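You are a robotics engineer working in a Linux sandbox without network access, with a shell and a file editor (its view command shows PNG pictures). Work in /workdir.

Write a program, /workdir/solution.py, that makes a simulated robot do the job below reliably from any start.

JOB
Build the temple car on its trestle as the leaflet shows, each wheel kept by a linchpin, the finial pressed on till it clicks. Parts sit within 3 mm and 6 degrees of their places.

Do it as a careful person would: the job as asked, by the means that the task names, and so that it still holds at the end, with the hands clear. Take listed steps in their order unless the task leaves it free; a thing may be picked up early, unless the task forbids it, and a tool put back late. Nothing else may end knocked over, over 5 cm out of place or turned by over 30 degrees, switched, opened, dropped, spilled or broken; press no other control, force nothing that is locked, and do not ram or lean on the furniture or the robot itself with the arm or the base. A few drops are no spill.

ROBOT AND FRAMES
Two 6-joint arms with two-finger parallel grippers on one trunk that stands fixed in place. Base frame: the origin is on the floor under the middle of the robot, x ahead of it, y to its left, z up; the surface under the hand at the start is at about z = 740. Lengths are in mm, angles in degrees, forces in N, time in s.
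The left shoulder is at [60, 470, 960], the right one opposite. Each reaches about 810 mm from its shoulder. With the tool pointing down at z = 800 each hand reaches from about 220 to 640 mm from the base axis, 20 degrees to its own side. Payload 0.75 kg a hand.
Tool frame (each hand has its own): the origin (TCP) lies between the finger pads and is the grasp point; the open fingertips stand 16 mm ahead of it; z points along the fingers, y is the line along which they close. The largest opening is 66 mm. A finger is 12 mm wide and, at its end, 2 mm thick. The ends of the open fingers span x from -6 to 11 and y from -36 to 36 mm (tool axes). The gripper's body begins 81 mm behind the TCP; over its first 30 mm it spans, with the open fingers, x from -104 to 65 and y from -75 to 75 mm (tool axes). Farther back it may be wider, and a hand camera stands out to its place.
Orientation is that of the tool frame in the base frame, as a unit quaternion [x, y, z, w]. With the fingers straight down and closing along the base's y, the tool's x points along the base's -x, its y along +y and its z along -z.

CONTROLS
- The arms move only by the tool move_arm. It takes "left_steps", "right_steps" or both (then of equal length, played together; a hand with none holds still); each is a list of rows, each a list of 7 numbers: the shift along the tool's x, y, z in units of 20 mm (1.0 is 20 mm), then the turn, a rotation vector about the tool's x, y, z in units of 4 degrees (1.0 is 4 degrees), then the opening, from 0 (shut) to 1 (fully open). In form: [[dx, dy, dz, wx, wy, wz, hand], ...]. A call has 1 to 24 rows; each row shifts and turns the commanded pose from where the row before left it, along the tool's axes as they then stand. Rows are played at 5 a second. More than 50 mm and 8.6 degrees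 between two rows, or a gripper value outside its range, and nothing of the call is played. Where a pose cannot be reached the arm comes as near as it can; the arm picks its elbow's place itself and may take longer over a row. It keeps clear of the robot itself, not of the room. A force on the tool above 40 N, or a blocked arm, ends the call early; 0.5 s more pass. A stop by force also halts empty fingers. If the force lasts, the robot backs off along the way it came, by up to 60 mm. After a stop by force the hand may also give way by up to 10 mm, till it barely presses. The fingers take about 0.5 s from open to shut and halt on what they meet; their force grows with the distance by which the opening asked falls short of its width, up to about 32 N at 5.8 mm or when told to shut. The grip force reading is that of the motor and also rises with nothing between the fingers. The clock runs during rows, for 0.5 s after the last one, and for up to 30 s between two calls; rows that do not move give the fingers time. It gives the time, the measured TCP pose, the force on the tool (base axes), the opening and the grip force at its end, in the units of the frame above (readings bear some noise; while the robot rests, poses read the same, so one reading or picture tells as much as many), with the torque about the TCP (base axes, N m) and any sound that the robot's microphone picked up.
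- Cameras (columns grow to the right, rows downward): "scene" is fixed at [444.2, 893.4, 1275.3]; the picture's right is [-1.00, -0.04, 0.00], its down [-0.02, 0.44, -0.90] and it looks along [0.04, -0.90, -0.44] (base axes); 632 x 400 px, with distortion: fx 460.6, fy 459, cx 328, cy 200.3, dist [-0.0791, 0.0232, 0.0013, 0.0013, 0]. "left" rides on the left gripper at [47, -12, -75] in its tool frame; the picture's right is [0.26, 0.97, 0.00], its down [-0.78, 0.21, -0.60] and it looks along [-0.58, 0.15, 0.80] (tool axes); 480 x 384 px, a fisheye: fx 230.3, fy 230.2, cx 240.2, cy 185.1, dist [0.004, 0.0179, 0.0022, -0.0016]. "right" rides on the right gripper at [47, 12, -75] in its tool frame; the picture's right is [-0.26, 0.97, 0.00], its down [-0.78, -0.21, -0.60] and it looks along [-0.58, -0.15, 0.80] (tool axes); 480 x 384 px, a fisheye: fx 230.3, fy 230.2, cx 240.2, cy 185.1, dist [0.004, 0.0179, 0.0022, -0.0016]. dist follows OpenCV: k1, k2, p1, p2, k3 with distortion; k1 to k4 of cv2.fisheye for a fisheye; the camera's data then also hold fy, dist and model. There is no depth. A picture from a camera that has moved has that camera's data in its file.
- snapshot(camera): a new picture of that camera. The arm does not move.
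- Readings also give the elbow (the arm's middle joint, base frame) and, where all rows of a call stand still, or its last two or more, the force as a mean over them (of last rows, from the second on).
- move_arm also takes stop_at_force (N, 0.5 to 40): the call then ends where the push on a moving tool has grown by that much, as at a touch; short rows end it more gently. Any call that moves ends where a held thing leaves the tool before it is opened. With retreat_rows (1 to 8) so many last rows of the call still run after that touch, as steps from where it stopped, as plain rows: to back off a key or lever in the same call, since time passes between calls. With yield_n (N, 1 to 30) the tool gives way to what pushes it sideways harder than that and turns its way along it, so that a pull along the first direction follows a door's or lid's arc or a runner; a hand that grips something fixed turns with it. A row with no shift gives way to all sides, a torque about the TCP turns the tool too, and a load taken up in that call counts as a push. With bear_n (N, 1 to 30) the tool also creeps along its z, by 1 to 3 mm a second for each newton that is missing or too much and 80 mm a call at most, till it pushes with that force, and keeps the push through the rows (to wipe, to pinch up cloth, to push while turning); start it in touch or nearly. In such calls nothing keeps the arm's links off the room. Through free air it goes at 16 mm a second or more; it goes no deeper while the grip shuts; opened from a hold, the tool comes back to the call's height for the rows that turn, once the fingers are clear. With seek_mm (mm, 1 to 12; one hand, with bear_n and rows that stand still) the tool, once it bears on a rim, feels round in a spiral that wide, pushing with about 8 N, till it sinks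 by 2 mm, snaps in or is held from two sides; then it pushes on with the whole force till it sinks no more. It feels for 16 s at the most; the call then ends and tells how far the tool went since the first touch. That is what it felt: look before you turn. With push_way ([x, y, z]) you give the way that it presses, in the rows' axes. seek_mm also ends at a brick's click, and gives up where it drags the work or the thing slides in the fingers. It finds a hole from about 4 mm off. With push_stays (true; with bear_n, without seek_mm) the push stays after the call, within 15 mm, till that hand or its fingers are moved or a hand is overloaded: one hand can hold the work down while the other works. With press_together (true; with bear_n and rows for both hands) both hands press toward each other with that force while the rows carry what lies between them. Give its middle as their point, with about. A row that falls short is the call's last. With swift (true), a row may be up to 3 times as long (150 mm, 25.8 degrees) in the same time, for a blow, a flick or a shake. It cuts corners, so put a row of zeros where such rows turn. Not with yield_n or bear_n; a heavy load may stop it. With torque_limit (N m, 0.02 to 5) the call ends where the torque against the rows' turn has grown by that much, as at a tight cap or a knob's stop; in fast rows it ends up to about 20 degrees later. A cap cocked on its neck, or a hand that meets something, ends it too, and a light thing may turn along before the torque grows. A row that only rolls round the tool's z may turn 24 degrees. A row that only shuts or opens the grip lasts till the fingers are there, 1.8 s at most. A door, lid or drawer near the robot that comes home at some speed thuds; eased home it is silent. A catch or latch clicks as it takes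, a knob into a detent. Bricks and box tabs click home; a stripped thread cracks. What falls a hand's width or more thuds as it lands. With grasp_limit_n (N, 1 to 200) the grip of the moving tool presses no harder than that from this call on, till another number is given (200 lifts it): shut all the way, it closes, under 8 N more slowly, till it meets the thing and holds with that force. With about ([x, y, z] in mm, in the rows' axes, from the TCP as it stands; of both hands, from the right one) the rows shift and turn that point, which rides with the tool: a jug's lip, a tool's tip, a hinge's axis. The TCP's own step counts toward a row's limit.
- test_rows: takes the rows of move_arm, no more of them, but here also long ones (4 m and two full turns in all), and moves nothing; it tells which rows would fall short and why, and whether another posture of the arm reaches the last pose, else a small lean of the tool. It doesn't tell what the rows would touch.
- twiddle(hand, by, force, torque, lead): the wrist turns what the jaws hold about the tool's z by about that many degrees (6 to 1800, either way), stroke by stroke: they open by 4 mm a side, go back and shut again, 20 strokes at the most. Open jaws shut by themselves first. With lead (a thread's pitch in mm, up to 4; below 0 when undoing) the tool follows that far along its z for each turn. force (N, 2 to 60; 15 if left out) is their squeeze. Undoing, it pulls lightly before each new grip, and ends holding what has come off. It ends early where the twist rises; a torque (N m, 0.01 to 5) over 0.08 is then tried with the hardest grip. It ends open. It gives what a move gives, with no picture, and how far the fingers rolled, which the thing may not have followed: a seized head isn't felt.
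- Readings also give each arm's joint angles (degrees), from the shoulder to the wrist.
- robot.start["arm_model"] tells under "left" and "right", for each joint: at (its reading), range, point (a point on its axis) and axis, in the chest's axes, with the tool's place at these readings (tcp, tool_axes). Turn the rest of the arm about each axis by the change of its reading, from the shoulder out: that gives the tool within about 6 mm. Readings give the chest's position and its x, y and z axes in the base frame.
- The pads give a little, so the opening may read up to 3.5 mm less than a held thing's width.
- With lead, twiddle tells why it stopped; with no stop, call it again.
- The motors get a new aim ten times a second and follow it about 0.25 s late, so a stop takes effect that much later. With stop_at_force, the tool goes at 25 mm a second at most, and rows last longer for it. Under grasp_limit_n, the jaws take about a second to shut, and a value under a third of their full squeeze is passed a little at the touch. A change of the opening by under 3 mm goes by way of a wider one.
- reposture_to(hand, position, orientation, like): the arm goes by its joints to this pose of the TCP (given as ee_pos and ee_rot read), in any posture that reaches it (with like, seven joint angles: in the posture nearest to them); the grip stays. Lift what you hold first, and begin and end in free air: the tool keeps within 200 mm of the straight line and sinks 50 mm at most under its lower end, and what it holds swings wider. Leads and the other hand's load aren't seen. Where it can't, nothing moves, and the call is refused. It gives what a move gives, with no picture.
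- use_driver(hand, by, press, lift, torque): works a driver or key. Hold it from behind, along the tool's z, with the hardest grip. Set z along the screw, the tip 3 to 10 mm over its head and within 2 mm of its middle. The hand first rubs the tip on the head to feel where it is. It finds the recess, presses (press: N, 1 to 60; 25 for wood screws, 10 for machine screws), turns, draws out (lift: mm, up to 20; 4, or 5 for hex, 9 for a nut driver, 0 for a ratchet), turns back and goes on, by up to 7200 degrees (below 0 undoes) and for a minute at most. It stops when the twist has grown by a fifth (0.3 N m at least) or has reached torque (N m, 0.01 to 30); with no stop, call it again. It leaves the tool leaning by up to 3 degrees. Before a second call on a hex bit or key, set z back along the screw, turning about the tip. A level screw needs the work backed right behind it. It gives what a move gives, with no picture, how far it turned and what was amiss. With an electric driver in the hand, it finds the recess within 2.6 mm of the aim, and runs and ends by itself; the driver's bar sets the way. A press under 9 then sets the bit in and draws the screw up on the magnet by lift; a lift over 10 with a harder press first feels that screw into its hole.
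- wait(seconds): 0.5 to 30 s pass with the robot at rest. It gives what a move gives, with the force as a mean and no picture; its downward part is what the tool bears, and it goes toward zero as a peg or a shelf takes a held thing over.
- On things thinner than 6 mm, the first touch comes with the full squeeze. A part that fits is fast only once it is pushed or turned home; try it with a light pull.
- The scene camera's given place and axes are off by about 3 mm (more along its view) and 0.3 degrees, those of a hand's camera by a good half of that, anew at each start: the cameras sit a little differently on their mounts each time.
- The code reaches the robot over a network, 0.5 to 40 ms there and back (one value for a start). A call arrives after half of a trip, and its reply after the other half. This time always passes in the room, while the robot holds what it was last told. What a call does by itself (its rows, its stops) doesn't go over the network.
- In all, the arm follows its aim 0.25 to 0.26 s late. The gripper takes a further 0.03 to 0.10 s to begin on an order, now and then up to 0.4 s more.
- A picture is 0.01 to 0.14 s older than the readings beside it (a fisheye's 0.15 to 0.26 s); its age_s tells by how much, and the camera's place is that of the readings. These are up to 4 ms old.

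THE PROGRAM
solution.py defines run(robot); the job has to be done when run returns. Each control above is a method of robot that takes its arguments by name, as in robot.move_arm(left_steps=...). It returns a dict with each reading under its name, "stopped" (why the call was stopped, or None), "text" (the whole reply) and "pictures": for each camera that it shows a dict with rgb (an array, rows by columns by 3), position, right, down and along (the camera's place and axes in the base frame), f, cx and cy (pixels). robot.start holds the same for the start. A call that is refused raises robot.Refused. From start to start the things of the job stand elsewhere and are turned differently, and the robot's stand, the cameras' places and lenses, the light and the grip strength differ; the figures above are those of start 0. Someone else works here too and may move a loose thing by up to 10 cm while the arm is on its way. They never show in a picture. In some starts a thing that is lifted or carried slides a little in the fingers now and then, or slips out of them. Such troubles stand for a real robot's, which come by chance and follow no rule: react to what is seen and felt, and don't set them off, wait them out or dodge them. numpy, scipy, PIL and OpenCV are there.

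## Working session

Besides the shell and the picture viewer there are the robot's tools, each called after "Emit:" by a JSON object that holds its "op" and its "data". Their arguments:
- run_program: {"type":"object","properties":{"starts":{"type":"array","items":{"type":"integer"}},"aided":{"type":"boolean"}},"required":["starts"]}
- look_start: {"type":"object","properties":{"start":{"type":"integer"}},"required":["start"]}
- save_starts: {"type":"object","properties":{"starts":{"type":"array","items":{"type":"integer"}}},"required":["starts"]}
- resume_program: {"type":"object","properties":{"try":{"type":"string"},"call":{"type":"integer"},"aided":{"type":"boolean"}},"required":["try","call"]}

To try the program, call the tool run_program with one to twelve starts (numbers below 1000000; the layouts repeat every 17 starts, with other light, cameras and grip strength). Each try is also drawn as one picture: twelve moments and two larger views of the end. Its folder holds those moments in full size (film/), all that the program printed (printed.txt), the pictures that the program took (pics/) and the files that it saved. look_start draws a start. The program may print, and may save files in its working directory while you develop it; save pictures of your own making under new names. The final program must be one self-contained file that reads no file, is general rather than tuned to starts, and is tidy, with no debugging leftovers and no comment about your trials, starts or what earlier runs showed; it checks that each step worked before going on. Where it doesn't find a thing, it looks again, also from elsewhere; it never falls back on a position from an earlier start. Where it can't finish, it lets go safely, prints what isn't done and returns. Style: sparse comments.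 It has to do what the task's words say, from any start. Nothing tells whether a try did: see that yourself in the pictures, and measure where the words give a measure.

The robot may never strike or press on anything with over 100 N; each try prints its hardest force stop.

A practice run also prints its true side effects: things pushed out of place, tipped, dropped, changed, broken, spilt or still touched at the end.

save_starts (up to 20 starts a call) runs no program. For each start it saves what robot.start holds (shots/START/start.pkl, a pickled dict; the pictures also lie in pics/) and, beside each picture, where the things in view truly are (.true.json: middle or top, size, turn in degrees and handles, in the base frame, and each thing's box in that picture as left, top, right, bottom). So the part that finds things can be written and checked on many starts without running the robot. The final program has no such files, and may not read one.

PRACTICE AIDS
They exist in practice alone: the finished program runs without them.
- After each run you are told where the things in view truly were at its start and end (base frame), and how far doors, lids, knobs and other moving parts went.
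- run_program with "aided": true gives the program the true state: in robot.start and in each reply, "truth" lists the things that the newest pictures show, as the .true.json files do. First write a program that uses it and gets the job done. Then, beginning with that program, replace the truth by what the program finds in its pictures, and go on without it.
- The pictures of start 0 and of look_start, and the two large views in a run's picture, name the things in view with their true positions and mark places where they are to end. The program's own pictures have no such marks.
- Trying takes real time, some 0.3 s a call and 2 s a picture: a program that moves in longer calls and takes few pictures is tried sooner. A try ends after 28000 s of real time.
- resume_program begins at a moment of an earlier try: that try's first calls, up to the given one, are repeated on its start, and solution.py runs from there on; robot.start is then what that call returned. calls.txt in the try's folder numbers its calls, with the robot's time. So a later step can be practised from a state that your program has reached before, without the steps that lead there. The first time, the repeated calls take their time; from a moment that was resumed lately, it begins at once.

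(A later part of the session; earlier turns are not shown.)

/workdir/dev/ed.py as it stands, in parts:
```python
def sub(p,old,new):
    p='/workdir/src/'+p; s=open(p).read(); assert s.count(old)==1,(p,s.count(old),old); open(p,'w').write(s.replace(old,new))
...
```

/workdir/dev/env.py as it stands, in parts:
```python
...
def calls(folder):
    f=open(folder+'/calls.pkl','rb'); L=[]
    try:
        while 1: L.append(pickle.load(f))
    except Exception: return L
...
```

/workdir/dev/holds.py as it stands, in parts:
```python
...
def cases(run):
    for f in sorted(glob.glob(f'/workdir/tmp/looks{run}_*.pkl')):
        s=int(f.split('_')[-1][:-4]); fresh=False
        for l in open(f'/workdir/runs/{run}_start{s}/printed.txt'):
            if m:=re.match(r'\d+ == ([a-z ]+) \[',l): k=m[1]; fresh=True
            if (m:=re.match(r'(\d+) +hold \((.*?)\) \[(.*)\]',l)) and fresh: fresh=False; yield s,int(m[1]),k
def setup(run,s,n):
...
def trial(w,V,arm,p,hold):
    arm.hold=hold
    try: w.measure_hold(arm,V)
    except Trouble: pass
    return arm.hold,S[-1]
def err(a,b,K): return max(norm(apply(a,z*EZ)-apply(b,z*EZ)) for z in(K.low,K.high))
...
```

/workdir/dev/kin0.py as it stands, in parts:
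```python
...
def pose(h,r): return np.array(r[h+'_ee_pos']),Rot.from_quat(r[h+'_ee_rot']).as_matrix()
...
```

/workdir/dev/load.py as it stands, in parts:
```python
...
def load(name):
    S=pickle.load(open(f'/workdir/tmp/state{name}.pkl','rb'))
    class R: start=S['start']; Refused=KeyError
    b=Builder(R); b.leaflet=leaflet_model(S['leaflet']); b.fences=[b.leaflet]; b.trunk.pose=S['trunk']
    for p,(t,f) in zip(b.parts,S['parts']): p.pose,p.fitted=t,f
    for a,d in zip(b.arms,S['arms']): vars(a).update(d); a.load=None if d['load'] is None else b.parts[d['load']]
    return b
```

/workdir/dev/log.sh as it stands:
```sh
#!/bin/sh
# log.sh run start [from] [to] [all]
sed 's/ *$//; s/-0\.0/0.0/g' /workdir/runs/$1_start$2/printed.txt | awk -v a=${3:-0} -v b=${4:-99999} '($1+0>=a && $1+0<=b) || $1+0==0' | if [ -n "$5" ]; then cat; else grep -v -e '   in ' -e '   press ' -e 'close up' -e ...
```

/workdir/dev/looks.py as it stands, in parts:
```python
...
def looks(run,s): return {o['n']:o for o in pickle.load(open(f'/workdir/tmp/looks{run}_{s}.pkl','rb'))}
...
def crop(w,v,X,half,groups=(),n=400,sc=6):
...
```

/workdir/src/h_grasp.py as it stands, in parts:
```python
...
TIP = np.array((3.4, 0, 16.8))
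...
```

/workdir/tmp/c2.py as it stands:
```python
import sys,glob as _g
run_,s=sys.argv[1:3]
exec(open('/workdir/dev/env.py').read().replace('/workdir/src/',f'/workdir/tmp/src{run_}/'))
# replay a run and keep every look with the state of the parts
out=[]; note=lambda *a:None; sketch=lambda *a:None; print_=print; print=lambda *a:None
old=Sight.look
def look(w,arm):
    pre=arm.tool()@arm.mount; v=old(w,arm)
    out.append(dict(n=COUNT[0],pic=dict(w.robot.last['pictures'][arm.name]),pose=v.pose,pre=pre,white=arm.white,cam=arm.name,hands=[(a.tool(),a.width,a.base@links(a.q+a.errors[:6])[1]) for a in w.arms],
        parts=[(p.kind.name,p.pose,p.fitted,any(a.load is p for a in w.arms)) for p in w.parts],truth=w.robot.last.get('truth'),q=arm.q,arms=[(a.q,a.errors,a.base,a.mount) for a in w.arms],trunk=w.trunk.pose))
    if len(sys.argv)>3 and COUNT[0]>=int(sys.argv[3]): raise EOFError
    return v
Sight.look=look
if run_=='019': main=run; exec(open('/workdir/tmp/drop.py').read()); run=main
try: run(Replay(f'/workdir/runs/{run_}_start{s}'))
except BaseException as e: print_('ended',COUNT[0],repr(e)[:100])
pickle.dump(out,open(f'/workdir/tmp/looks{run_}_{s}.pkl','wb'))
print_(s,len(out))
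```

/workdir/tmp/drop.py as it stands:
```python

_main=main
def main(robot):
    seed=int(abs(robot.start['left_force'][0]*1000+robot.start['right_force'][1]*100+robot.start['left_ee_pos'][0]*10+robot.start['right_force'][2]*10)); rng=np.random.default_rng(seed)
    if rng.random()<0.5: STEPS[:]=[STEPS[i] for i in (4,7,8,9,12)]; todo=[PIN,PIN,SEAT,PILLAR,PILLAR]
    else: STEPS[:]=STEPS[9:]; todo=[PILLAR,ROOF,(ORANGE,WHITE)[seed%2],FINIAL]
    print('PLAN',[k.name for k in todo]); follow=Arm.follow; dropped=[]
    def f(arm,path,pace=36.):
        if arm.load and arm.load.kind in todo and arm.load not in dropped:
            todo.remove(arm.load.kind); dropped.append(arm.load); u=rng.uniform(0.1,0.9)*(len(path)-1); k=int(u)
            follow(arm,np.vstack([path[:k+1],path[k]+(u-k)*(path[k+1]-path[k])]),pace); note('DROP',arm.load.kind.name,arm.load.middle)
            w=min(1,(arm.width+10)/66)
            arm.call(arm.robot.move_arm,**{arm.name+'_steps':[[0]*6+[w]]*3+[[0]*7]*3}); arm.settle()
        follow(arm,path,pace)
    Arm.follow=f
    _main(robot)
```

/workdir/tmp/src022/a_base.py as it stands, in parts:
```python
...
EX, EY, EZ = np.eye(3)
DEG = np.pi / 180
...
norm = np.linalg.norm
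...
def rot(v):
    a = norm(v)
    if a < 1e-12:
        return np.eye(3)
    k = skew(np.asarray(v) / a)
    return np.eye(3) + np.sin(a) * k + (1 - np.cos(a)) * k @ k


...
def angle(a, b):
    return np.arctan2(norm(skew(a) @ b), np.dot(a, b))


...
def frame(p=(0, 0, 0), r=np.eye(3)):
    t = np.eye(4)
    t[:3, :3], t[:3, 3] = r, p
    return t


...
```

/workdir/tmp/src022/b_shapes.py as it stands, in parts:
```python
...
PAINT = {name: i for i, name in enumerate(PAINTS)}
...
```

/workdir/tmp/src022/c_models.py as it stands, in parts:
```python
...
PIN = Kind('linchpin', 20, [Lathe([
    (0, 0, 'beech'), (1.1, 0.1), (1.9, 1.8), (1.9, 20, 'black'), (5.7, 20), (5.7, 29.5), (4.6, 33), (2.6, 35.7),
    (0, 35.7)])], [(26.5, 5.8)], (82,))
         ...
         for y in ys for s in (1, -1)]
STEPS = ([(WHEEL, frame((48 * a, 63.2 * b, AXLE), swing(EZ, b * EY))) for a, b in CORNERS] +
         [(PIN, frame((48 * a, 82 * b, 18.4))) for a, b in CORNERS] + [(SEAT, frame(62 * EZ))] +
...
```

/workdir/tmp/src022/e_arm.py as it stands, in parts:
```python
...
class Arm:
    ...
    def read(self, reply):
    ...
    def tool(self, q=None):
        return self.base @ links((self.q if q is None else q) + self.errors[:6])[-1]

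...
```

```bash
cd /workdir && python - <<'EOF'
import pickle,numpy as np
for s,lo,hi in((105,549,625),(131,590,640)):
  f=open(f'/workdir/runs/022_start{s}/calls.pkl','rb'); print(s)
  for n in range(hi):
    name,k,r=pickle.load(f)
    if n>lo and name=='snapshot':
        for t in r['truth']:
            c=np.array(t['centre'])-(514,48,758)
            if 'linch' in t['name'] and c[2]>45: print(n,k,c,t['tilt'],t['yaw'],t['size'],t['foot_top_z'])
EOF
dev/log.sh 022 105 549 620 all | head -50; dev/log.sh 022 131 582 660 all | head -40; ls runs/022_start105/sketch* | wc -l
```

```text
105
560 {'camera': 'left'} [49. 82. 69.] 0 -74.0 [12.0, 12.0, 36.0] [809.0, 845.0]
561 {'camera': 'right'} [49. 82. 69.] 0 -74.0 [12.0, 12.0, 36.0] [809.0, 845.0]
567 {'camera': 'left'} [49. 81. 68.] 10 -76.0 [12.0, 12.0, 36.0] [807.0, 845.0]
568 {'camera': 'right'} [49. 81. 68.] 10 -76.0 [12.0, 12.0, 36.0] [807.0, 845.0]
588 {'camera': 'left'} [48. 81. 68.] 10 -76.0 [12.0, 12.0, 36.0] [807.0, 845.0]
589 {'camera': 'right'} [48. 81. 68.] 10 -76.0 [12.0, 12.0, 36.0] [807.0, 845.0]
609 {'camera': 'left'} [47. 82. 68.] 9 -76.0 [12.0, 12.0, 36.0] [807.0, 845.0]
610 {'camera': 'right'} [47. 82. 68.] 9 -76.0 [12.0, 12.0, 36.0] [807.0, 845.0]
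616 {'camera': 'left'} [47. 80. 66.] 2 -73.0 [12.0, 12.0, 36.0] [806.0, 843.0]
617 {'camera': 'right'} [47. 80. 66.] 2 -73.0 [12.0, 12.0, 36.0] [806.0, 843.0]
131
606 {'camera': 'right'} [ 49. -82.  70.] 4 -113.0 [12.0, 12.0, 36.0] [810.0, 847.0]
607 {'camera': 'left'} [ 49. -82.  71.] 4 -113.0 [12.0, 12.0, 36.0] [810.0, 847.0]
625 {'camera': 'right'} [ 49. -82.  71.] 2 -113.0 [12.0, 12.0, 36.0] [811.0, 847.0]
626 {'camera': 'left'} [ 49. -82.  71.] 2 -113.0 [12.0, 12.0, 36.0] [810.0, 847.0]
638 {'camera': 'right'} [ 48. -81.  70.] 0 -117.0 [12.0, 12.0, 36.0] [810.0, 846.0]
639 {'camera': 'left'} [ 48. -81.  70.] 0 -117.0 [12.0, 12.0, 36.0] [810.0, 846.0]
True
True
True
True
549 gripped 11.60 10.50 [-0.5 -0.7 -0.7]
560   close up left [-0.4 0.4 -0.3] 0.69 37.91 [-10.1 74.6 101.6]
561   close up right [-0.1 0.2 0.0] 0.69 14.87 [-155.4 -88.9 108.9]
561   hold (0.38 0.36 0.41 0.32 0.35 0.15 0.25 0.26 0.27 0.17) [0.0 4.5 1.7 10.5 0.0 0.0]
561 TROUBLE
the linchpin has slid in the fingers
567   close up left [-0.4 0.3 -0.2] 0.79 47.38 [-7.2 85.3 86.0]
568   close up right [-0.1 0.2 0.0] 0.71 15.29 [-156.0 -88.2 109.7]
568   hold (0.43 0.39) [-0.1 -0.3 -0.3 -0.1 0.1 0.0]
572    in 26.70 [0.0 -0.1 27.0] [-0.2 0.2 -0.1] [-0.9 0.0 0.6] (1.90 -1.10 2.70)
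573    in 24.70 [0.0 0.1 24.5] [-0.1 0.1 0.0] [-0.9 0.0 0.7] (1.00 -0.40 2.70)
574    in 22.70 [0.3 0.1 23.3] [-0.2 0.2 0.0] [-1.0 -0.1 0.4] (1.10 -0.30 2.40)
575    in 20.70 [-0.6 0.7 20.2] [-0.3 0.1 0.0] [-0.7 -0.4 0.6] (2.30 -0.80 2.40)
576    in 18.70 [0.5 -0.6 20.0] [-0.1 0.2 0.0] [-1.0 -0.1 0.1] (-11.10 5.50 1.80)
577    in 16.70 [0.6 -1.4 20.0] [0.1 0.2 0.0] [-1.3 0.5 -1.4] (-2.20 1.50 5.10)
578    in 16.50 [0.6 -1.5 19.9] [0.4 0.2 0.0] [-1.5 1.2 -3.0] (1.40 -0.50 5.70)
579    in 16.40 [1.0 -1.6 19.3] [0.6 0.2 0.0] [-2.0 1.9 -4.2] (3.50 -1.80 6.60)
579 JAM linchpin [1.0 -1.6 19.3]
588   close up left [-0.3 0.3 -0.2] 0.79 47.92 [-7.9 85.4 86.8]
589   close up right [-0.1 0.1 0.0] 0.76 16.32 [-156.4 -87.4 110.9]
589   hold (0.42 0.42) [-0.2 -0.2 0.2 -1.2 0.2 0.0]
593    in 24.00 [-0.8 0.2 22.8] [-0.1 0.0 0.0] [-1.3 -0.2 0.7] (-3.30 1.20 2.20)
594    in 21.80 [-1.2 0.3 20.9] [-0.1 -0.2 0.0] [-0.7 -0.4 1.1] (-10.20 4.30 1.80)
595    in 19.80 [-1.0 0.4 20.3] [-0.1 -0.2 0.1] [-0.3 -0.6 0.8] (-10.50 5.60 1.90)
596    in 17.80 [1.3 -0.7 19.9] [0.0 0.0 0.0] [-0.9 -0.3 -0.1] (-10.90 4.70 2.60)
597    in 16.40 [2.4 -0.8 18.6] [0.3 0.4 0.0] [-2.0 0.1 -1.1] (4.90 -1.20 4.60)
598    in 15.10 [2.3 -1.3 19.6] [0.4 0.4 -0.2] [-3.0 0.7 -3.2] (12.00 -5.20 0.50)
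599    in 16.10 [1.8 -0.6 19.8] [0.5 0.6 -0.3] [-3.8 0.9 -4.3] (13.50 -7.40 0.30)
599 JAM linchpin [1.8 -0.6 19.8]
609   close up left [-0.5 0.2 -0.1] 0.79 48.20 [-8.4 84.8 87.9]
610   close up right [-0.1 0.0 0.0] 0.52 4.30 [-76.2 -131.0 144.3]
610   hold (0.55 0.55 0.53) [0.3 -2.9 0.1 -6.8 0.0 0.0]
610 TROUBLE
the linchpin has slid in the fingers
616   close up left [-0.6 0.3 -0.2] 0.73 43.50 [-11.5 75.7 96.0]
617   close up right [0.0 0.0 0.0] 0.73 4.04 [-94.1 -161.6 179.2]
617   hold (0.58 0.51) [0.0 -0.1 0.2 0.0 0.0 0.0]
True
True
calls 687 min 27 cpu 86 MB 350

True
True
True
True
582   close up right [0.0 0.0 0.0] 0.78 6.12 [-126.9 -127.8 112.2]
582 placed linchpin [0.9 -0.5 0.6 0.1 0.4 0.0] 0.70
True
582 == linchpin [48.0 -82.0 18.4] right 4.22 3.70 tilt 36.00 [-35.0 -205.0 20.9] 707.20
584 before grasp linchpin [-0.1 0.4 -0.1 0.1 -0.1 0.0] 0.94 32.31
595 gripped 11.60 10.60 [-1.3 0.2 -1.2]
606   close up right [0.1 0.0 0.0] 0.74 48.87 [-14.5 -85.8 82.4]
607   close up left [0.0 0.0 0.0] 0.86 6.32 [-76.1 133.5 146.8]
607   hold (0.49 0.45) [0.4 0.2 0.6 1.9 -0.6 0.0]
611    in 23.00 [0.9 0.4 23.0] [0.2 0.1 0.2] [-1.7 2.5 1.8] (-13.20 -7.20 1.40)
612    in 21.00 [-0.3 0.9 20.7] [0.2 -0.1 0.3] [-1.5 2.1 1.9] (14.60 9.40 -2.10)
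613    in 19.00 [-0.6 1.1 20.2] [0.1 -0.1 0.0] [-1.3 1.7 1.3] (14.70 8.30 -2.40)
614    in 17.00 [-0.5 1.7 19.9] [0.0 0.2 -0.2] [-1.0 0.9 0.0] (7.20 4.80 3.30)
615    in 16.40 [0.6 2.0 20.0] [-0.4 0.1 0.0] [-1.3 0.0 -1.6] (1.00 0.50 -2.00)
616    in 16.50 [1.0 1.5 19.8] [-0.4 0.5 -0.1] [-1.8 0.0 -3.0] (13.60 8.60 0.80)
616 JAM linchpin [1.0 1.5 19.8]
625   close up right [0.3 -0.1 0.0] 0.74 45.79 [-14.4 -83.9 86.2]
626   close up left [0.1 0.0 0.0] 0.86 6.31 [-76.8 133.2 147.6]
626   hold (0.51 0.48) [-0.3 0.4 0.2 1.6 0.2 0.0]
628 TROUBLE
the right arm is at the end of its reach
638   close up right [0.1 0.2 0.1] 0.72 46.39 [-20.5 -79.5 87.5]
639   close up left [0.0 0.0 0.1] 0.86 6.33 [-76.9 133.2 148.3]
639   hold (0.49 0.43) [0.2 -0.3 0.0 0.6 -0.3 0.0]
643    in 24.30 [0.7 -0.9 24.6] [0.1 0.1 0.1] [-1.7 1.6 0.6] (11.80 8.00 -0.20)
644    in 22.30 [-0.3 -1.1 21.0] [0.1 -0.1 0.2] [-1.6 2.1 1.2] (-4.00 -3.90 -0.30)
645    in 20.00 [0.1 -0.3 19.0] [0.1 -0.1 0.2] [-1.7 2.2 1.6] (-14.10 -10.30 1.00)
646    in 18.00 [0.5 0.0 17.1] [-0.1 0.3 0.0] [-1.9 2.2 2.0] (1.10 0.20 2.30)
647    in 16.00 [-0.2 -0.2 16.7] [0.0 -0.1 0.3] [-1.8 2.3 1.7] (17.50 10.70 -0.60)
648    in 14.00 [0.0 -0.4 14.3] [0.0 0.2 0.1] [-1.8 2.5 1.6] (-2.30 -2.00 3.00)
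649    in 12.00 [0.3 -0.5 12.0] [0.1 0.1 0.1] [-1.9 2.7 1.6] (3.00 1.90 3.70)
650    in 7.00 [0.0 -0.3 8.1] [0.1 0.2 0.1] [-1.9 2.9 1.1] (3.40 1.20 2.30)
651    in 2.00 [0.3 -0.3 2.9] [0.1 0.1 0.0] [-2.0 3.0 0.7] (3.60 1.20 3.80)
652    in 0.00 [0.3 -0.2 1.2] [0.0 0.2 0.2] [-2.2 3.1 0.2] (2.40 -0.10 5.30)
653    in -1.50 [0.4 -0.2 1.1] [0.1 0.0 0.2] [-2.4 3.2 -1.0] (-6.00 -6.70 6.40)
True
2
```

```bash
cd /workdir && cat dev/note.py | cut -c1-200; cat dev/holds.sh; cat dev/holds.py 2>/dev/null | cut -c1-220; cat dev/looks.py | cut -c1-220; ls tmp/looks* | tr '\n' ' '
```

```text
def _fmt(x):
    if isinstance(x,(float,np.floating)): return f'{x:.2f}'
    if isinstance(x,np.ndarray) and x.ndim==1: return '['+' '.join(f'{v:.1f}' for v in x)+']'
    if isinstance(x,(list,tuple)): return '('+' '.join(map(_fmt,x))+')'
    return str(x)
COUNT=[0]; SK=[]
def note(*a): print(COUNT[0],*map(_fmt,a))
def sketch(w,views,part,n=200):
    row=[]
    for v in (list(views)*2)[:2]:
        im=cv2.resize(v.raw,None,fx=3,fy=3,interpolation=cv2.INTER_CUBIC)
        for th,cols in(([part],((0,255,255),(255,0,255))),([w.car]+[p for p in w.parts if p.fitted and p.kind in(ROOF,PILLAR) and p is not part],((0,255,0),(0,0,255)))):
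            o=Outline(v,th,w.things()+v.hands+[w.leaflet],2.5)
            if not len(o.x): continue
            uv,nm=o.project(o.x); miss,cl=o.search(uv,nm,1.5)
            for a,m,c in zip(uv,miss,cl): cv2.circle(im,tuple((((a+.5)*3-.5)*8).astype(int).tolist()),4,cols[not(c>.3 and abs(m)<1)],-1,cv2.LINE_AA,3)
        X=part.middle-part.pose[:3,2]*7; z=X-v.pose[:3,3]; x=unit(np.cross(z,EZ)); y=unit(np.cross(z,x)); g=np.linspace(-1,1,n)*(0.85*part.kind.size+18)
        t=lookup(im,(v.pixels(X+g[None,:,None]*x+g[:,None,None]*y)+.5)*3-.5).copy(); cv2.putText(t,str(COUNT[0]),(2,12),0,.45,(255,255,255)); row.append(t)
    SK.append(np.hstack(row)); k=(len(SK)-1)//24; T=SK[24*k:]; T=T+[0*T[0]]*(-len(T)%4)
    cv2.imwrite(SKPATH+f'sketch{k}.png',np.vstack([np.hstack(T[i:i+4]) for i in range(0,len(T),4)])[...,::-1])
SKPATH=''
#!/bin/sh
cd /workdir; export OMP_NUM_THREADS=1 OPENBLAS_NUM_THREADS=1; (python dev/holds.py 0 "$2" > tmp/h0.txt 2>&1 & python dev/holds.py 1 "$2" > tmp/h1.txt 2>&1; wait); sort tmp/h0.txt tmp/h1.txt > tmp/holds_$1.txt
awk '{k=$1; n[k]++; s[k]+=$5; if($5<0.3)lo[k]++; if($7>3){m[k]++; w[k]=w[k]" "$2":"$3}; for(i=9;i<=12;i++){if($i>1.5)b[k]++; if($i>3)c[k]++}} END{for(k in n) printf "%s n=%d share=%.2f low=%d moved=%d (%s) slid-miss>1.5=%d >3=%d\n",k,n[k],s[k]/n[k],lo[k],m[k],w[k],b[k],c[k]}' tmp/holds_$1.txt
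# holds.py HALF KINDS: measure_hold on recorded views, from the true prior and from slid priors
exec(open('/workdir/dev/looks.py').read())
import re
def cases(run):
    for f in sorted(glob.glob(f'/workdir/tmp/looks{run}_*.pkl')):
        s=int(f.split('_')[-1][:-4]); fresh=False
        for l in open(f'/workdir/runs/{run}_start{s}/printed.txt'):
            if m:=re.match(r'\d+ == ([a-z ]+) \[',l): k=m[1]; fresh=True
            if (m:=re.match(r'(\d+) +hold \((.*?)\) \[(.*)\]',l)) and fresh: fresh=False; yield s,int(m[1]),k
def setup(run,s,n):
    L=looks(run,s); ns=sorted(k for k in L if k<=n)[-2:]; ns=[k for k in ns if k>n-4]
    w,V=scene(run,s,*ns); p=w.held; o=V[-1].o
    for a,x in zip(w.arms,o['arms']): a.q,a.errors,a.base,a.mount=x
    arm=min(w.arms,key=lambda a:norm(a.tool()[:3,3]-p.middle)); arm.load=p; arm.hold=inv(arm.tool())@p.pose
    l=[l for l in open(f'/workdir/runs/{run}_start{s}/printed.txt') if ' leaflet ' in l]
    if l: w.leaflet=leaflet_model(frame(np.array(l[0].split('[')[1].split(']')[0].split(),float)))
    for v in V: v.usable=v.lens
    return w,V,arm,p
S=[]; note=lambda *a:S.append(a[1]); sketch=lambda *a:None
def trial(w,V,arm,p,hold):
    arm.hold=hold
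    try: w.measure_hold(arm,V)
    except Trouble: pass
    return arm.hold,S[-1]
def err(a,b,K): return max(norm(apply(a,z*EZ)-apply(b,z*EZ)) for z in(K.low,K.high))
if __name__=='__main__':
  for s,n,k in cases('021'):
    if s%2!=int(sys.argv[1]) or k.split()[0] not in sys.argv[2]: continue
    w,V,arm,p=setup('021',s,n); h0=arm.hold; h,sh=trial(w,V,arm,p,h0); out=f'{k[:5]} {s} {n} share {sh[0]:.2f} moved {err(h,h0,p.kind):.1f} |'
    ref=h if err(h,h0,p.kind)<3 or max(sh)>.42 else h0; rng=np.random.default_rng(n)
    for i in range(4):
        a=rng.uniform(0,6.28); pad=TIP-6*EZ; g=frame(pad+5*np.array((np.cos(a),0,np.sin(a))),rot(rng.normal()*8*DEG*EY))@frame(-pad)@ref
        h,sh=trial(w,V,arm,p,g); out+=f' {err(h,ref,p.kind):.1f}'
    print(out,flush=True)
exec(open('/workdir/dev/env.py').read())
KN={K.name:K for K in KINDS}
class _R: start=pickle.load(open('/workdir/shots/0/start.pkl','rb'))
@functools.cache
def looks(run,s): return {o['n']:o for o in pickle.load(open(f'/workdir/tmp/looks{run}_{s}.pkl','rb'))}
def scene(run,s,*ns):
    w=Fitter(_R); V=[]; w.fences=[w.leaflet]
    for n in ns:
        o=looks(run,s)[n]; v=View(o['pic']); v.pose=o['pose']; v.balance(o['white']); v.o=o
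        for name,(tool,width,fore) in zip(SIDE,o['hands']):
            tips,rest=fingers(width); v.hands=v.hands+[Thing(tips,rest+HAND+[Box((42,67),span(13,-13*SIDE[name]),(-98,-80),'hand')],tool),Thing([],[Box(span(30),span(34),(-50,FOREARM),'hand')],fore)]
        v.hide(v.hands); V.append(v)
    w.parts=[]; w.held=None
    for k,pose,placed,held in o['parts']:
        p=Part(KN[k],pose); p.fitted=placed; w.parts.append(p)
        if held: w.held=p
    return w,V
def crop(w,v,X,half,groups=(),n=400,sc=6):
    im=cv2.resize(v.raw,None,fx=sc,fy=sc,interpolation=cv2.INTER_CUBIC)
    for th in groups:
        o=Outline(v,th,w.things()+v.hands+[w.leaflet],2)
        if not len(o.x): continue
        uv,nm=o.project(o.x); miss,cl=o.search(uv,nm,1.5)
        for a,m,c,b in zip(uv,miss,cl,o.bold): cv2.circle(im,tuple((((a+.5)*sc-.5)*8).astype(int).tolist()),int(2+8*b),(0,255,255) if c>.3 and abs(m)<1 else (255,0,255),-1,cv2.LINE_AA,3)
    z=X-v.pose[:3,3]; x=unit(np.cross(z,EZ)); y=unit(np.cross(z,x)); g=np.linspace(-1,1,n)*half
    return lookup(im,(v.pixels(X+g[None,:,None]*x+g[:,None,None]*y)+.5)*sc-.5).copy()
def nearest(w,v,K): return min((p for p in w.parts if p.kind is K and p.pose is not None),key=lambda p:norm(p.middle-apply(v.hands[2*(v.o['cam']=='right')].pose,(0,0,50))))
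def state(run,s,n=None):
    """the builder as it stood at a look"""
    L=looks(run,s); o=L[max(k for k in L if n is None or k<=n)]; w=Builder(_R); w.fences=[w.leaflet]; w.parts=[]; w.trunk.pose=o['trunk']
    for a,x in zip(w.arms,o['arms']): a.q,a.errors,a.base,a.mount=x
    for k,pose,placed,held in o['parts']:
        p=Part(KN[k],pose); p.fitted=placed; w.parts.append(p)
    return w
def of(w,K): return [p for p in w.parts if p.kind is K and not p.fitted][0]
tmp/looks016_0.pkl tmp/looks016_1.pkl tmp/looks016_3.pkl tmp/looks016_4.pkl tmp/looks017_34.pkl tmp/looks017_35.pkl tmp/looks017_36.pkl tmp/looks017_41.pkl tmp/looks017_42.pkl tmp/looks018_38.pkl tmp/looks018_40.pkl tmp/looks018_43.pkl tmp/looks018_45.pkl tmp/looks018_46.pkl tmp/looks018_47.pkl tmp/looks018_48.pkl tmp/looks018_49.pkl tmp/looks018_50.pkl tmp/looks018_52.pkl tmp/looks018_58.pkl tmp/looks018_59.pkl tmp/looks019_68.pkl tmp/looks019_69.pkl tmp/looks019_71.pkl tmp/looks019_72.pkl tmp/looks021_112.pkl tmp/looks021_113.pkl tmp/looks021_114.pkl tmp/looks021_115.pkl tmp/looks021_116.pkl tmp/looks021_120.pkl tmp/looks021_121.pkl tmp/looks021_129.pkl tmp/looks021_130.pkl tmp/looks021_131.pkl tmp/looks021_132.pkl tmp/looks021_133.pkl 
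```

```bash
cd /workdir && cat src/d_vision.py
```

```text
# ---------------------------------------------------------------- pictures

GRID = 4


def tone(rgb):
    """Log brightness and two colour ratios."""
    rgb = rgb + 0.1
    total = rgb.sum(-1)
    return np.stack([0.3 * np.log(total), 1.2 * (rgb[..., 0] - rgb[..., 1]) / total,
                     1.2 * (rgb[..., 1] - rgb[..., 2]) / total], -1)


def lookup(image, uv):
    flat = np.asarray(uv, np.float32).reshape(-1, 2)
    rows = np.resize(flat, (len(flat) // 1024 + 1, 1024, 2))
    out = cv2.remap(image, rows, None, cv2.INTER_LINEAR, borderMode=cv2.BORDER_REPLICATE)
    return out.reshape((-1,) + image.shape[2:])[:len(flat)].reshape(uv.shape[:-1] + image.shape[2:])


class View:
    """A picture from a hand's fisheye camera, with the camera's pose."""

    def __init__(self, picture):
        self.raw, self.pose, self.hands = np.asarray(picture['rgb']), np.eye(4), []
        self.f = np.array([picture['f'], picture['fy']])
        self.centre = np.array([picture['cx'], picture['cy']])
        self.dist = np.array(picture['dist'], float)
        self.size = np.array(self.raw.shape[1::-1])
        rim = cv2.morphologyEx((self.raw.max(2) < 6).astype(np.uint8), cv2.MORPH_OPEN, np.ones((7, 7)))
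        v, u = np.indices(rim.shape)
        rim[np.hypot(u - self.centre[0], v - self.centre[1]) < 0.95 * self.f[0]] = 0
        self.lens = self.usable = np.pad(1 - cv2.dilate(rim, np.ones((13, 13)))[3:-3, 3:-3], 3)

    def balance(self, mat):
        self.rgb, self.ceiling = (self.raw / np.asarray(mat)).astype(np.float32), 255 / np.asarray(mat)
        self.tone = tone(cv2.GaussianBlur(self.rgb, (0, 0), 0.7))

    def pixels(self, x):
        x, k = apply(inv(self.pose), x), self.dist
        r = np.hypot(x[..., 0], x[..., 1]) + 1e-12
        a = np.minimum(np.arctan2(r, x[..., 2]), 1.6)
        s = a * a
        xy = x[..., :2] * (a * (1 + s * (k[0] + s * (k[1] + s * (k[2] + s * k[3])))) / r)[..., None]
        return xy * self.f + self.centre

    def rays(self, uv):
        xy = ((np.asarray(uv, float) - self.centre) / self.f).reshape(-1, 1, 2)
        xy = cv2.fisheye.undistortPoints(xy, np.eye(3), self.dist)
        return unit(np.c_[xy[:, 0], np.ones(len(xy))]) @ self.pose[:3, :3].T

    def expect(self, things):
        """The paints that the things would show, on a coarse grid."""
        v, u = np.indices(self.size[::-1] // GRID) * GRID + (GRID - 1) / 2
        return cast(things, self.pose[:3, 3], self.rays(np.dstack([u, v])))[1].reshape(u.shape)

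    def hide(self, things):
        hidden = cv2.dilate(np.uint8(self.expect(things) > 0), np.ones((3, 3)))
        self.usable = self.lens * (1 - cv2.resize(hidden, self.size, interpolation=cv2.INTER_NEAREST))

    def shows(self, uv):
        k = np.clip(np.rint(uv), 0, self.size - 1).astype(int)
        return self.usable[k[..., 1], k[..., 0]] > 0


class Outline:
    """The edges of some things that a view should show, with the colours expected on both sides."""

    def __init__(self, view, things, scene, pitch=3.0):
        self.view = view
        eye, pixel = view.pose[:3, 3], 1 / view.f[0]
        points, tangents = [], []
        for thing in things:
            for shape in thing.shapes:
                at = thing.pose @ shape.at
                x, t = shape.edges((eye - at[:3, 3]) @ at[:3, :3], pitch * pixel)
                points.append(apply(at, x))
                tangents.append(t @ at[:3, :3].T)
        keep = view.shows(view.pixels(np.vstack(points)))
        x, t = np.vstack(points)[keep], np.vstack(tangents)[keep]
        far = norm(x - eye, axis=1)
        ray = (x - eye) / far[:, None]
        side = unit(np.cross(t, ray))
        rays = np.vstack([ray + s * pixel * side for s in (0, -0.8, 0.8, -2.2, 2.2)])
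        depth, paint, normal = cast(scene, eye, unit(rays))
        colour, paint = shaded(paint, normal).reshape(5, -1, 3), paint.reshape(5, -1)
        jump = tone(0.6 * colour[2] + 0.4 * colour[4]) - tone(0.6 * colour[1] + 0.4 * colour[3])
        pale = (np.sort(paint[1:3], 0).T == (PAINT['mat'], PAINT['white'])).all(1)
        unknown = (paint[1:3] == PAINT['none']).any(0) & (paint[1] != paint[2])
        jump[pale], jump[unknown] = (0.06, 0, 0), (0.14, 0, 0)
        keep = (depth[:len(x)] > far - 0.7) & (norm(jump, axis=1) > 0.05) & (np.abs((t * ray).sum(1)) < 0.97)
        keep &= (paint[1:3] == paint[3:]).any(0)
        normal = normal.reshape(5, -1, 3)
        facing = np.clip(-3 * (normal[1:3] * ray).sum(2) - 0.8, 0.05, 1)
        glossy = (np.abs(normal[1:3] @ things[0].face) > 0.999) & (depth.reshape(5, -1)[1:3] < far + 8)
        glossy |= (normal[1] * normal[2]).sum(1) > 0.95
        bold = np.minimum(norm(jump, axis=1) / 0.25, 1) * (0.4 + 0.6 * (paint[1:3] == paint[3:]).all(0))
        bold *= np.where(glossy, facing, 1).min(0)
        self.x, self.side, self.jump = x[keep], (side * far[:, None] * pixel)[keep], jump[keep]
        self.vague, self.bold = (pale | unknown)[keep], bold[keep]

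    def project(self, x, move=np.eye(4)):
        uv = self.view.pixels(x)
        return uv, unit(self.view.pixels(x + self.side @ move[:3, :3].T) - uv)

    def slopes(self, x, pivot):
        """How each point's pixel moves with a nudge about the pivot."""
        uv = self.view.pixels(x)
        j = np.stack([(self.view.pixels(x + 0.01 * e) - uv) / 0.01 for e in np.eye(3)], -1)
        return np.concatenate([j, np.cross((x - pivot)[:, None], j)], -1)

    def search(self, uv, normal, reach):
        """How far off, along its normal, the picture shows each edge, and how clearly."""
        s = np.arange(-np.ceil(reach) - 1.5, np.ceil(reach) + 1.6, 0.5)
        along = normal[:, ::-1] * (1, -1)
        at = uv[:, None, None] + normal[:, None, None] * s[:, None, None] + along[:, None, None] * [[-0.8], [0.8]]
        line = lookup(self.view.rgb, at).mean(2)
        shade = tone(line)
        jump, s = shade[:, 4:] - shade[:, :-4], s[2:-2]
        want = norm(self.jump, axis=1)[:, None]
        match = (jump * (self.jump / want)[:, None]).sum(2)
        match[self.vague] = norm(jump[self.vague], axis=2)
        match *= np.clip(match / (norm(jump, axis=2) + 1e-6), 0, 1) ** 2
        quality = np.clip(match / (0.45 * want + 0.02), 0, 1.5)
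        slope = norm(line[:, 3:-1] - line[:, 1:-3] + 0.5 * (line[:, 4:] - line[:, :-4]), axis=2)
        peak = (slope[:, 1:-1] >= slope[:, :-2]) & (slope[:, 1:-1] > slope[:, 2:])
        k = 1 + (peak * quality[:, 1:-1] * np.exp(-0.5 * (s[1:-1] / reach) ** 2)).argmax(1)
        i = np.arange(len(uv))
        a, b, c = slope[i, k - 1], slope[i, k], slope[i, k + 1]
        miss = s[k] + 0.25 * np.clip((c - a) / np.maximum(2 * b - a - c, 1e-6), -1, 1)
        good = peak[i, k - 1] & self.view.shows(uv + normal * miss[:, None])
        return miss, good * np.clip((quality[i, k] - 0.2) / 0.5, 0, 1)


class Fit:
    """Moves outlines, as one rigid body, onto the edges in their pictures."""

    def __init__(self, outlines, pivot, cov, start=np.zeros(6)):
        self.outlines = [o for o in outlines if len(o.x)]
        self.pivot, self.prior, self.cov = np.array(pivot, float), cov, cov
        self.nudge = np.array(start)
        self.share, self.count, self.total = 0.0, 0.0, sum(o.bold.sum() for o in outlines)

    @property
    def move(self):
        return nudged(frame(self.pivot), self.nudge) @ frame(-self.pivot)

    def rough(self, draws=1500):
        """Random search within the prior, on pictures that are blurred less and less."""
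        if not self.outlines:
            return self
        rng = np.random.default_rng(0)
        sets = []
        for o in self.outlines:
            k = np.argsort(rng.random(len(o.x)) + o.vague)[:400 // len(self.outlines)]
            uv, normal = o.project(o.x)
            want = norm(o.jump[k], axis=1)[:, None]
            sets.append((o.view, uv[k], normal[k], o.slopes(o.x[k], self.pivot), o.jump[k] / want / (want + 0.1)))
        mean, cov, stiff = self.nudge, self.prior, np.linalg.inv(self.prior)
        for _ in range(5):
            tries = np.vstack([mean, rng.multivariate_normal(mean, cov, draws, method='eigh')])
            score = -0.004 * np.einsum('ni,ij,nj->n', tries, stiff, tries)
            for view, uv, normal, slopes, jump in sets:
                at = uv + (tries @ slopes.reshape(-1, 6).T).reshape(len(tries), -1, 2)
                blur = float(np.clip(0.2 * np.median(at.std(0)), 1, 4))
                image = cv2.GaussianBlur(view.tone, (0, 0), 0.7 * blur)
                seen = lookup(image, at + normal * blur) - lookup(image, at - normal * blur)
                match = np.einsum('nki,ki->nk', seen, jump.astype(np.float32))
                match *= np.abs(match) / (norm(seen, axis=2) * norm(jump, axis=1) + 1e-6)
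                score += (np.clip(match, -0.2, 0.6) * view.shows(at)).mean(1) / len(sets)
            best = tries[np.argsort(-score)[:25]]
            mean, cov = best[0], 0.7 * (best - best[0]).T @ (best - best[0]) / len(best) + 0.02 * cov
            draws = 500
        self.nudge = mean
        return self

    def fine(self, reaches=(4, 2.5, 1.5)):
        stiff = np.linalg.inv(self.prior)
        for reach in reaches if self.outlines else ():
            rows, move = [], self.move
            for o in self.outlines:
                x = apply(move, o.x)
                uv, normal = o.project(x, move)
                j = np.einsum('ni,nij->nj', normal, o.slopes(x, self.pivot + self.nudge[:3]))
                rows.append(np.column_stack([j, *o.search(uv, normal, reach), o.bold]))
            rows = np.vstack(rows)
            j, (miss, clear, bold) = rows[:, :6], rows[:, 6:].T
            step = np.zeros(6)
            for scale in np.geomspace(reach / 2, max(reach / 5, 0.5), 5):
                w = clear * bold / (1 + ((miss - j @ step) / scale) ** 2) ** 1.5
                self.cov = np.linalg.inv((j.T * w) @ j + stiff)
                step = self.cov @ ((j.T * w) @ miss - stiff @ self.nudge)
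            self.nudge = self.nudge + step
            self.count = float((bold * clear * (np.abs(miss - j @ step) < 1)).sum())
            self.share = self.count / self.total
        return self
```

```bash
cd /workdir && df -h . | tail -1; sed -i "s#^try: run(Replay#if run_=='022': exec(open('/workdir/tmp/dome.py').read()); run=main\ntry: run(Replay#" tmp/c2.py; export OMP_NUM_THREADS=1 OPENBLAS_NUM_THREADS=1; echo 105 131 104 109 115 116 133 | xargs -n1 -P2 python tmp/c2.py 022; cat > tmp/p1.py <<'EOF'
import sys; sys.argv=['x']; __name__='x'
exec(open('/workdir/dev/holds.py').read())
w,V,arm,p=setup('022',105,561); X=p.middle-8*EZ
a=[crop(w,v,X,30) for v in V]; b=[crop(w,v,X,30,[[p]]) for v in V]
print(trial(w,V,arm,p,arm.hold)[1]); c=[crop(w,v,X,30,[[p]]) for v in V]
cv2.imwrite('tmp/a.png',np.hstack([np.vstack(x) for x in(a,b,c)])[...,::-1])
EOF
python tmp/p1.py
```

```text
/dev/vda        252G  9.9G   72G  13% /
131 81
105 91
109 83
104 94
115 75
116 81
133 77
[np.float64(0.33), np.float64(0.42)]
```

View /workdir/tmp/a.png

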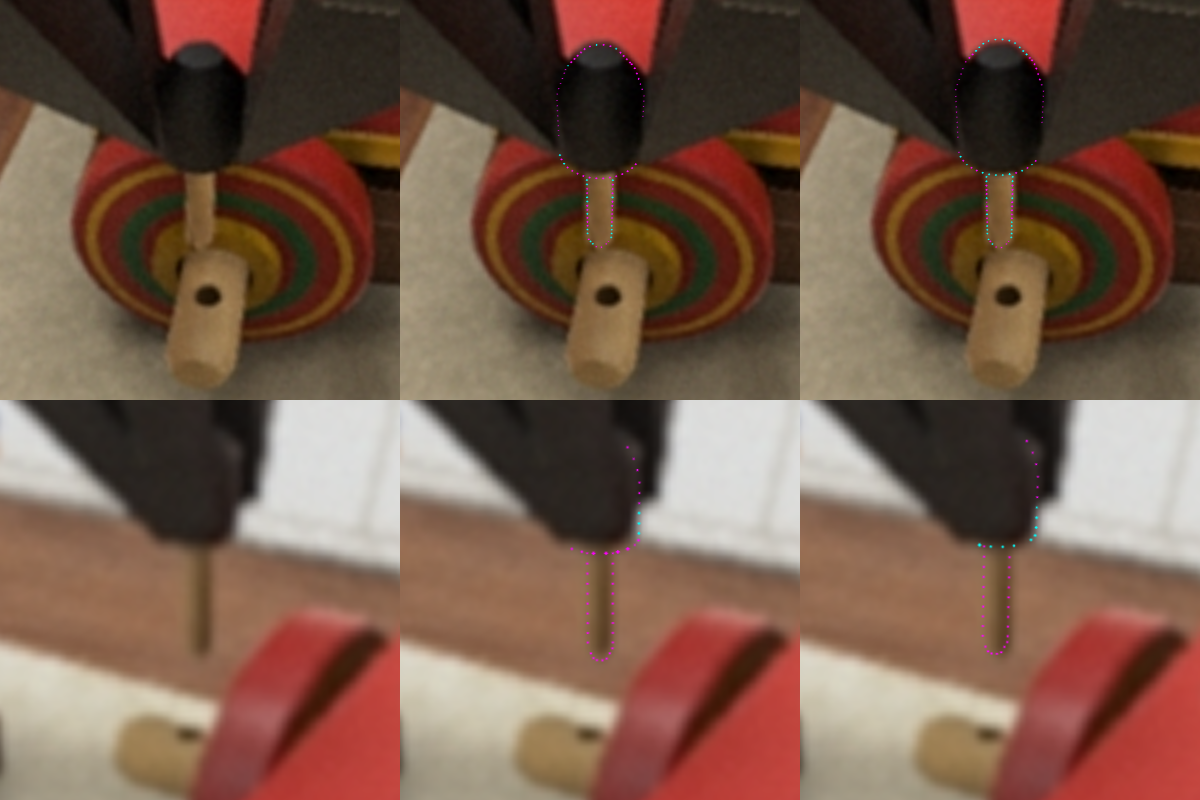

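```bash
cd /workdir && sed -n 1,22p src/b_shapes.py; cat > dev/pins.py <<'EOF'
# pins.py HALF: pin hold measurement against the true tilt (aided runs), from the recorded and from slid priors
import sys; half=int(sys.argv[1]); __name__='x'
exec(open('/workdir/dev/holds.py').read())
for run in('018','022','021'):
  for s,n,k in cases(run):
    if s%2!=half or k!='linchpin': continue
    try: w,V,arm,p=setup(run,s,n)
    except Exception as e: continue
    if len(V)<2 or p is None or p.kind is not PIN: continue
    tr=[t['tilt'] for t in V[-1].o['truth'] or [] if 'linch' in t['name'] and t['centre'][2]>810]
    h0=arm.hold; h,sh=trial(w,V,arm,p,h0); tilt=angle(p.pose[:3,2],EZ)/DEG
    out=f'{run} {s} {n} {max(sh):.2f} {abs(tilt-tr[0]) if tr else -1:.1f} {err(h,h0,PIN):.1f}'; ref=h if err(h,h0,PIN)<3 else h0; rng=np.random.default_rng(n)
    for i in range(6):
        a=rng.uniform(0,6.28); pad=TIP-6*EZ; g=frame(pad+(1+i)*.7*np.array((np.cos(a),0,np.sin(a))),rot(rng.normal()*(3+i)*DEG*EY))@frame(-pad)@ref
        h,sh=trial(w,V,arm,p,g); out+=f' {norm((arm.tool()@(h-ref))[:2,3]):.1f}'
    print(out,flush=True)
  looks.cache_clear()
EOF
cat > dev/pins.sh <<'EOF'
#!/bin/sh
cd /workdir; export OMP_NUM_THREADS=1 OPENBLAS_NUM_THREADS=1; (python dev/pins.py 0 > tmp/h0.txt & python dev/pins.py 1 > tmp/h1.txt; wait); sort tmp/h0.txt tmp/h1.txt > tmp/pins_$1.txt
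python -c "
import numpy as np; a=np.loadtxt('tmp/pins_$1.txt'); t=a[a[:,4]>=0,4]; e=a[:,6:]
print('$1 n',len(a),len(t),'share %.2f min %.2f'%(a[:,3].mean(),a[:,3].min()),'tilt err mean %.2f max %.1f'%(t.mean(),t.max()),'moved>3',(a[:,5]>3).sum(),'tip spread mean %.2f'%e.mean(),'>0.7',(e>.7).sum(),'>2',(e>2).sum(),'of',e.size)"
EOF
chmod +x dev/pins.sh; time dev/pins.sh A
```

```text
# ---------------------------------------------------------------- shapes

PAINTS = {
    'none': (110, 100, 80), 'mat': (172, 157, 117), 'table': (112, 72, 43), 'teak': (120, 80, 48),
    'beech': (190, 146, 82), 'red': (182, 52, 38), 'yellow': (186, 136, 28), 'green': (52, 88, 42),
    'pink': (190, 88, 105), 'white': (208, 198, 162), 'orange': (200, 88, 28), 'blue': (48, 68, 124),
    'gold': (170, 120, 28), 'black': (42, 35, 25), 'hole': (35, 20, 8), 'socket': (50, 30, 20), 'hand': (35, 32, 28)}
PAINT = {name: i for i, name in enumerate(PAINTS)}
PALETTE = np.array(list(PAINTS.values()), float) / PAINTS['mat']


class Lathe:
    """A turned shape: (radius, height, paint from here on), running upward on the outside."""

    def __init__(self, profile, at=np.eye(4)):
        self.at = at
        self.r, self.z = np.array([p[:2] for p in profile], float).T
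        names = itertools.accumulate((p[2:] for p in profile[:-1]), lambda a, b: b or a)
        self.paint = np.array([PAINT[n[0]] for n in names])
        self.dr, self.dz = np.diff(self.r), np.diff(self.z)
        self.length = np.hypot(self.dr, self.dz)
        self.nr, self.nz = self.dz / self.length, -self.dr / self.length
A n 106 62 share 0.54 min 0.34 tilt err mean 0.98 max 4.2 moved>3 1 tip spread mean 1.04 >0.7 189 >2 79 of 636
real	1m29.654s
user	2m47.976s
sys	0m1.543s
```

```bash
cd /workdir && python - <<'EOF'
exec(open('dev/ed.py').read())
sub('d_vision.py','''        pale = (np.sort(paint[1:3], 0).T == (PAINT['mat'], PAINT['white'])).all(1)
        unknown = (paint[1:3] == PAINT['none']).any(0) & (paint[1] != paint[2])
''','''        beside = {name: (paint[1:3] == k).any(0) for name, k in PAINT.items()}
        pale = beside['mat'] & beside['white']
        unknown = beside['none'] & (paint[1] != paint[2]) | beside['beech'] & beside['table']
''')
sub('c_models.py','63.2 * b','62.8 * b')
EOF
dev/pins.sh B; awk '{c=0; for(i=7;i<=12;i++) if($i>1.5)c++; if(c>=3) print}' tmp/pins_B.txt | head -30
```

```text
B n 106 62 share 0.56 min 0.37 tilt err mean 1.00 max 5.9 moved>3 1 tip spread mean 0.90 >0.7 162 >2 69 of 636
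018 38 378 0.55 0.9 0.8 0.0 0.0 4.5 0.6 6.0 3.6
018 43 262 0.54 1.8 1.4 0.6 0.1 0.5 4.5 7.7 20.5
018 46 349 0.59 1.7 1.4 0.3 0.4 0.3 5.0 6.0 4.4
018 46 395 0.52 1.5 1.3 0.1 0.2 4.3 4.3 2.1 3.1
018 48 308 0.51 1.3 1.6 0.2 0.1 0.6 3.9 4.4 3.6
018 49 393 0.56 1.2 0.9 0.2 3.8 0.2 0.2 2.4 2.4
018 49 443 0.38 5.9 3.4 2.9 1.7 0.9 0.6 0.8 3.0
018 52 460 0.57 0.4 1.0 0.2 0.1 0.3 3.5 3.9 11.2
018 59 361 0.55 0.0 1.0 0.1 1.1 26.7 5.4 5.9 1.7
021 112 446 0.61 -1.0 0.8 0.1 3.6 7.2 0.6 0.3 3.8
021 131 286 0.38 -1.0 0.7 0.1 0.2 2.6 0.1 2.8 2.9
022 105 561 0.47 0.6 0.8 0.1 0.1 2.7 3.5 2.7 1.5
```

```bash
cd /workdir && cat > tmp/p1.py <<'EOF'
import sys; C=[a.split(':') for a in sys.argv[1:]]; __name__='x'
exec(open('/workdir/dev/holds.py').read())
cols=[]
for run,s,n,j in C:
    n=int(n); w,V,arm,p=setup(run,int(s),n); X=p.middle-8*EZ; h0=arm.hold; h,sh=trial(w,V,arm,p,h0); ref=h if err(h,h0,PIN)<3 else h0; rng=np.random.default_rng(n)
    print(s,n,np.array(sh),end=' ')
    for i in range(int(j)):
        a=rng.uniform(0,6.28); pad=TIP-6*EZ; g=frame(pad+(1+i)*.7*np.array((np.cos(a),0,np.sin(a))),rot(rng.normal()*(3+i)*DEG*EY))@frame(-pad)@ref
    if int(j): h,sh=trial(w,V,arm,p,g); print(np.array(sh),(g-ref)[:3,3],(h-ref)[:3,3])
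    cols.append(np.vstack([crop(w,v,X,26,[[p]],300) for v in V]))
cv2.imwrite('tmp/a.png',np.hstack(cols)[...,::-1])
EOF
python tmp/p1.py 018:38:378:3 018:46:349:4 018:48:308:4 018:49:443:0 022:105:561:4
```

```text
38 378 [0.55 0.28 0.23 0.28 0.19 0.24 0.14 0.07 0.14 0.19] [0.37 0.27 0.29 0.19 0.25 0.11 0.17 0.13 0.2  0.15] [-1.66  0.    3.47] [-3.09 -0.43  3.34]
46 349 [0.59 0.54] [0.35 0.37 0.33 0.27 0.36 0.26 0.1  0.15 0.09 0.21] [ 7.03  0.   -4.8 ] [ 3.65  0.67 -3.42]
48 308 [0.51 0.14 0.22 0.22 0.23 0.14 0.25 0.21 0.17 0.18] [0.31 0.24 0.16 0.25 0.15 0.17 0.14 0.21 0.08 0.24] [ 3.33  0.   -2.9 ] [ 2.4   0.46 -3.35]
49 443 [0.38 0.36 0.38 0.33 0.26 0.27 0.14 0.15 0.12 0.1 ] 105 561 [0.47 0.31 0.3  0.43] [0.25 0.35 0.33 0.32 0.24 0.32 0.25 0.21 0.21 0.17] [ 6.07  0.   -3.69] [ 3.04 -0.47 -1.67]
```

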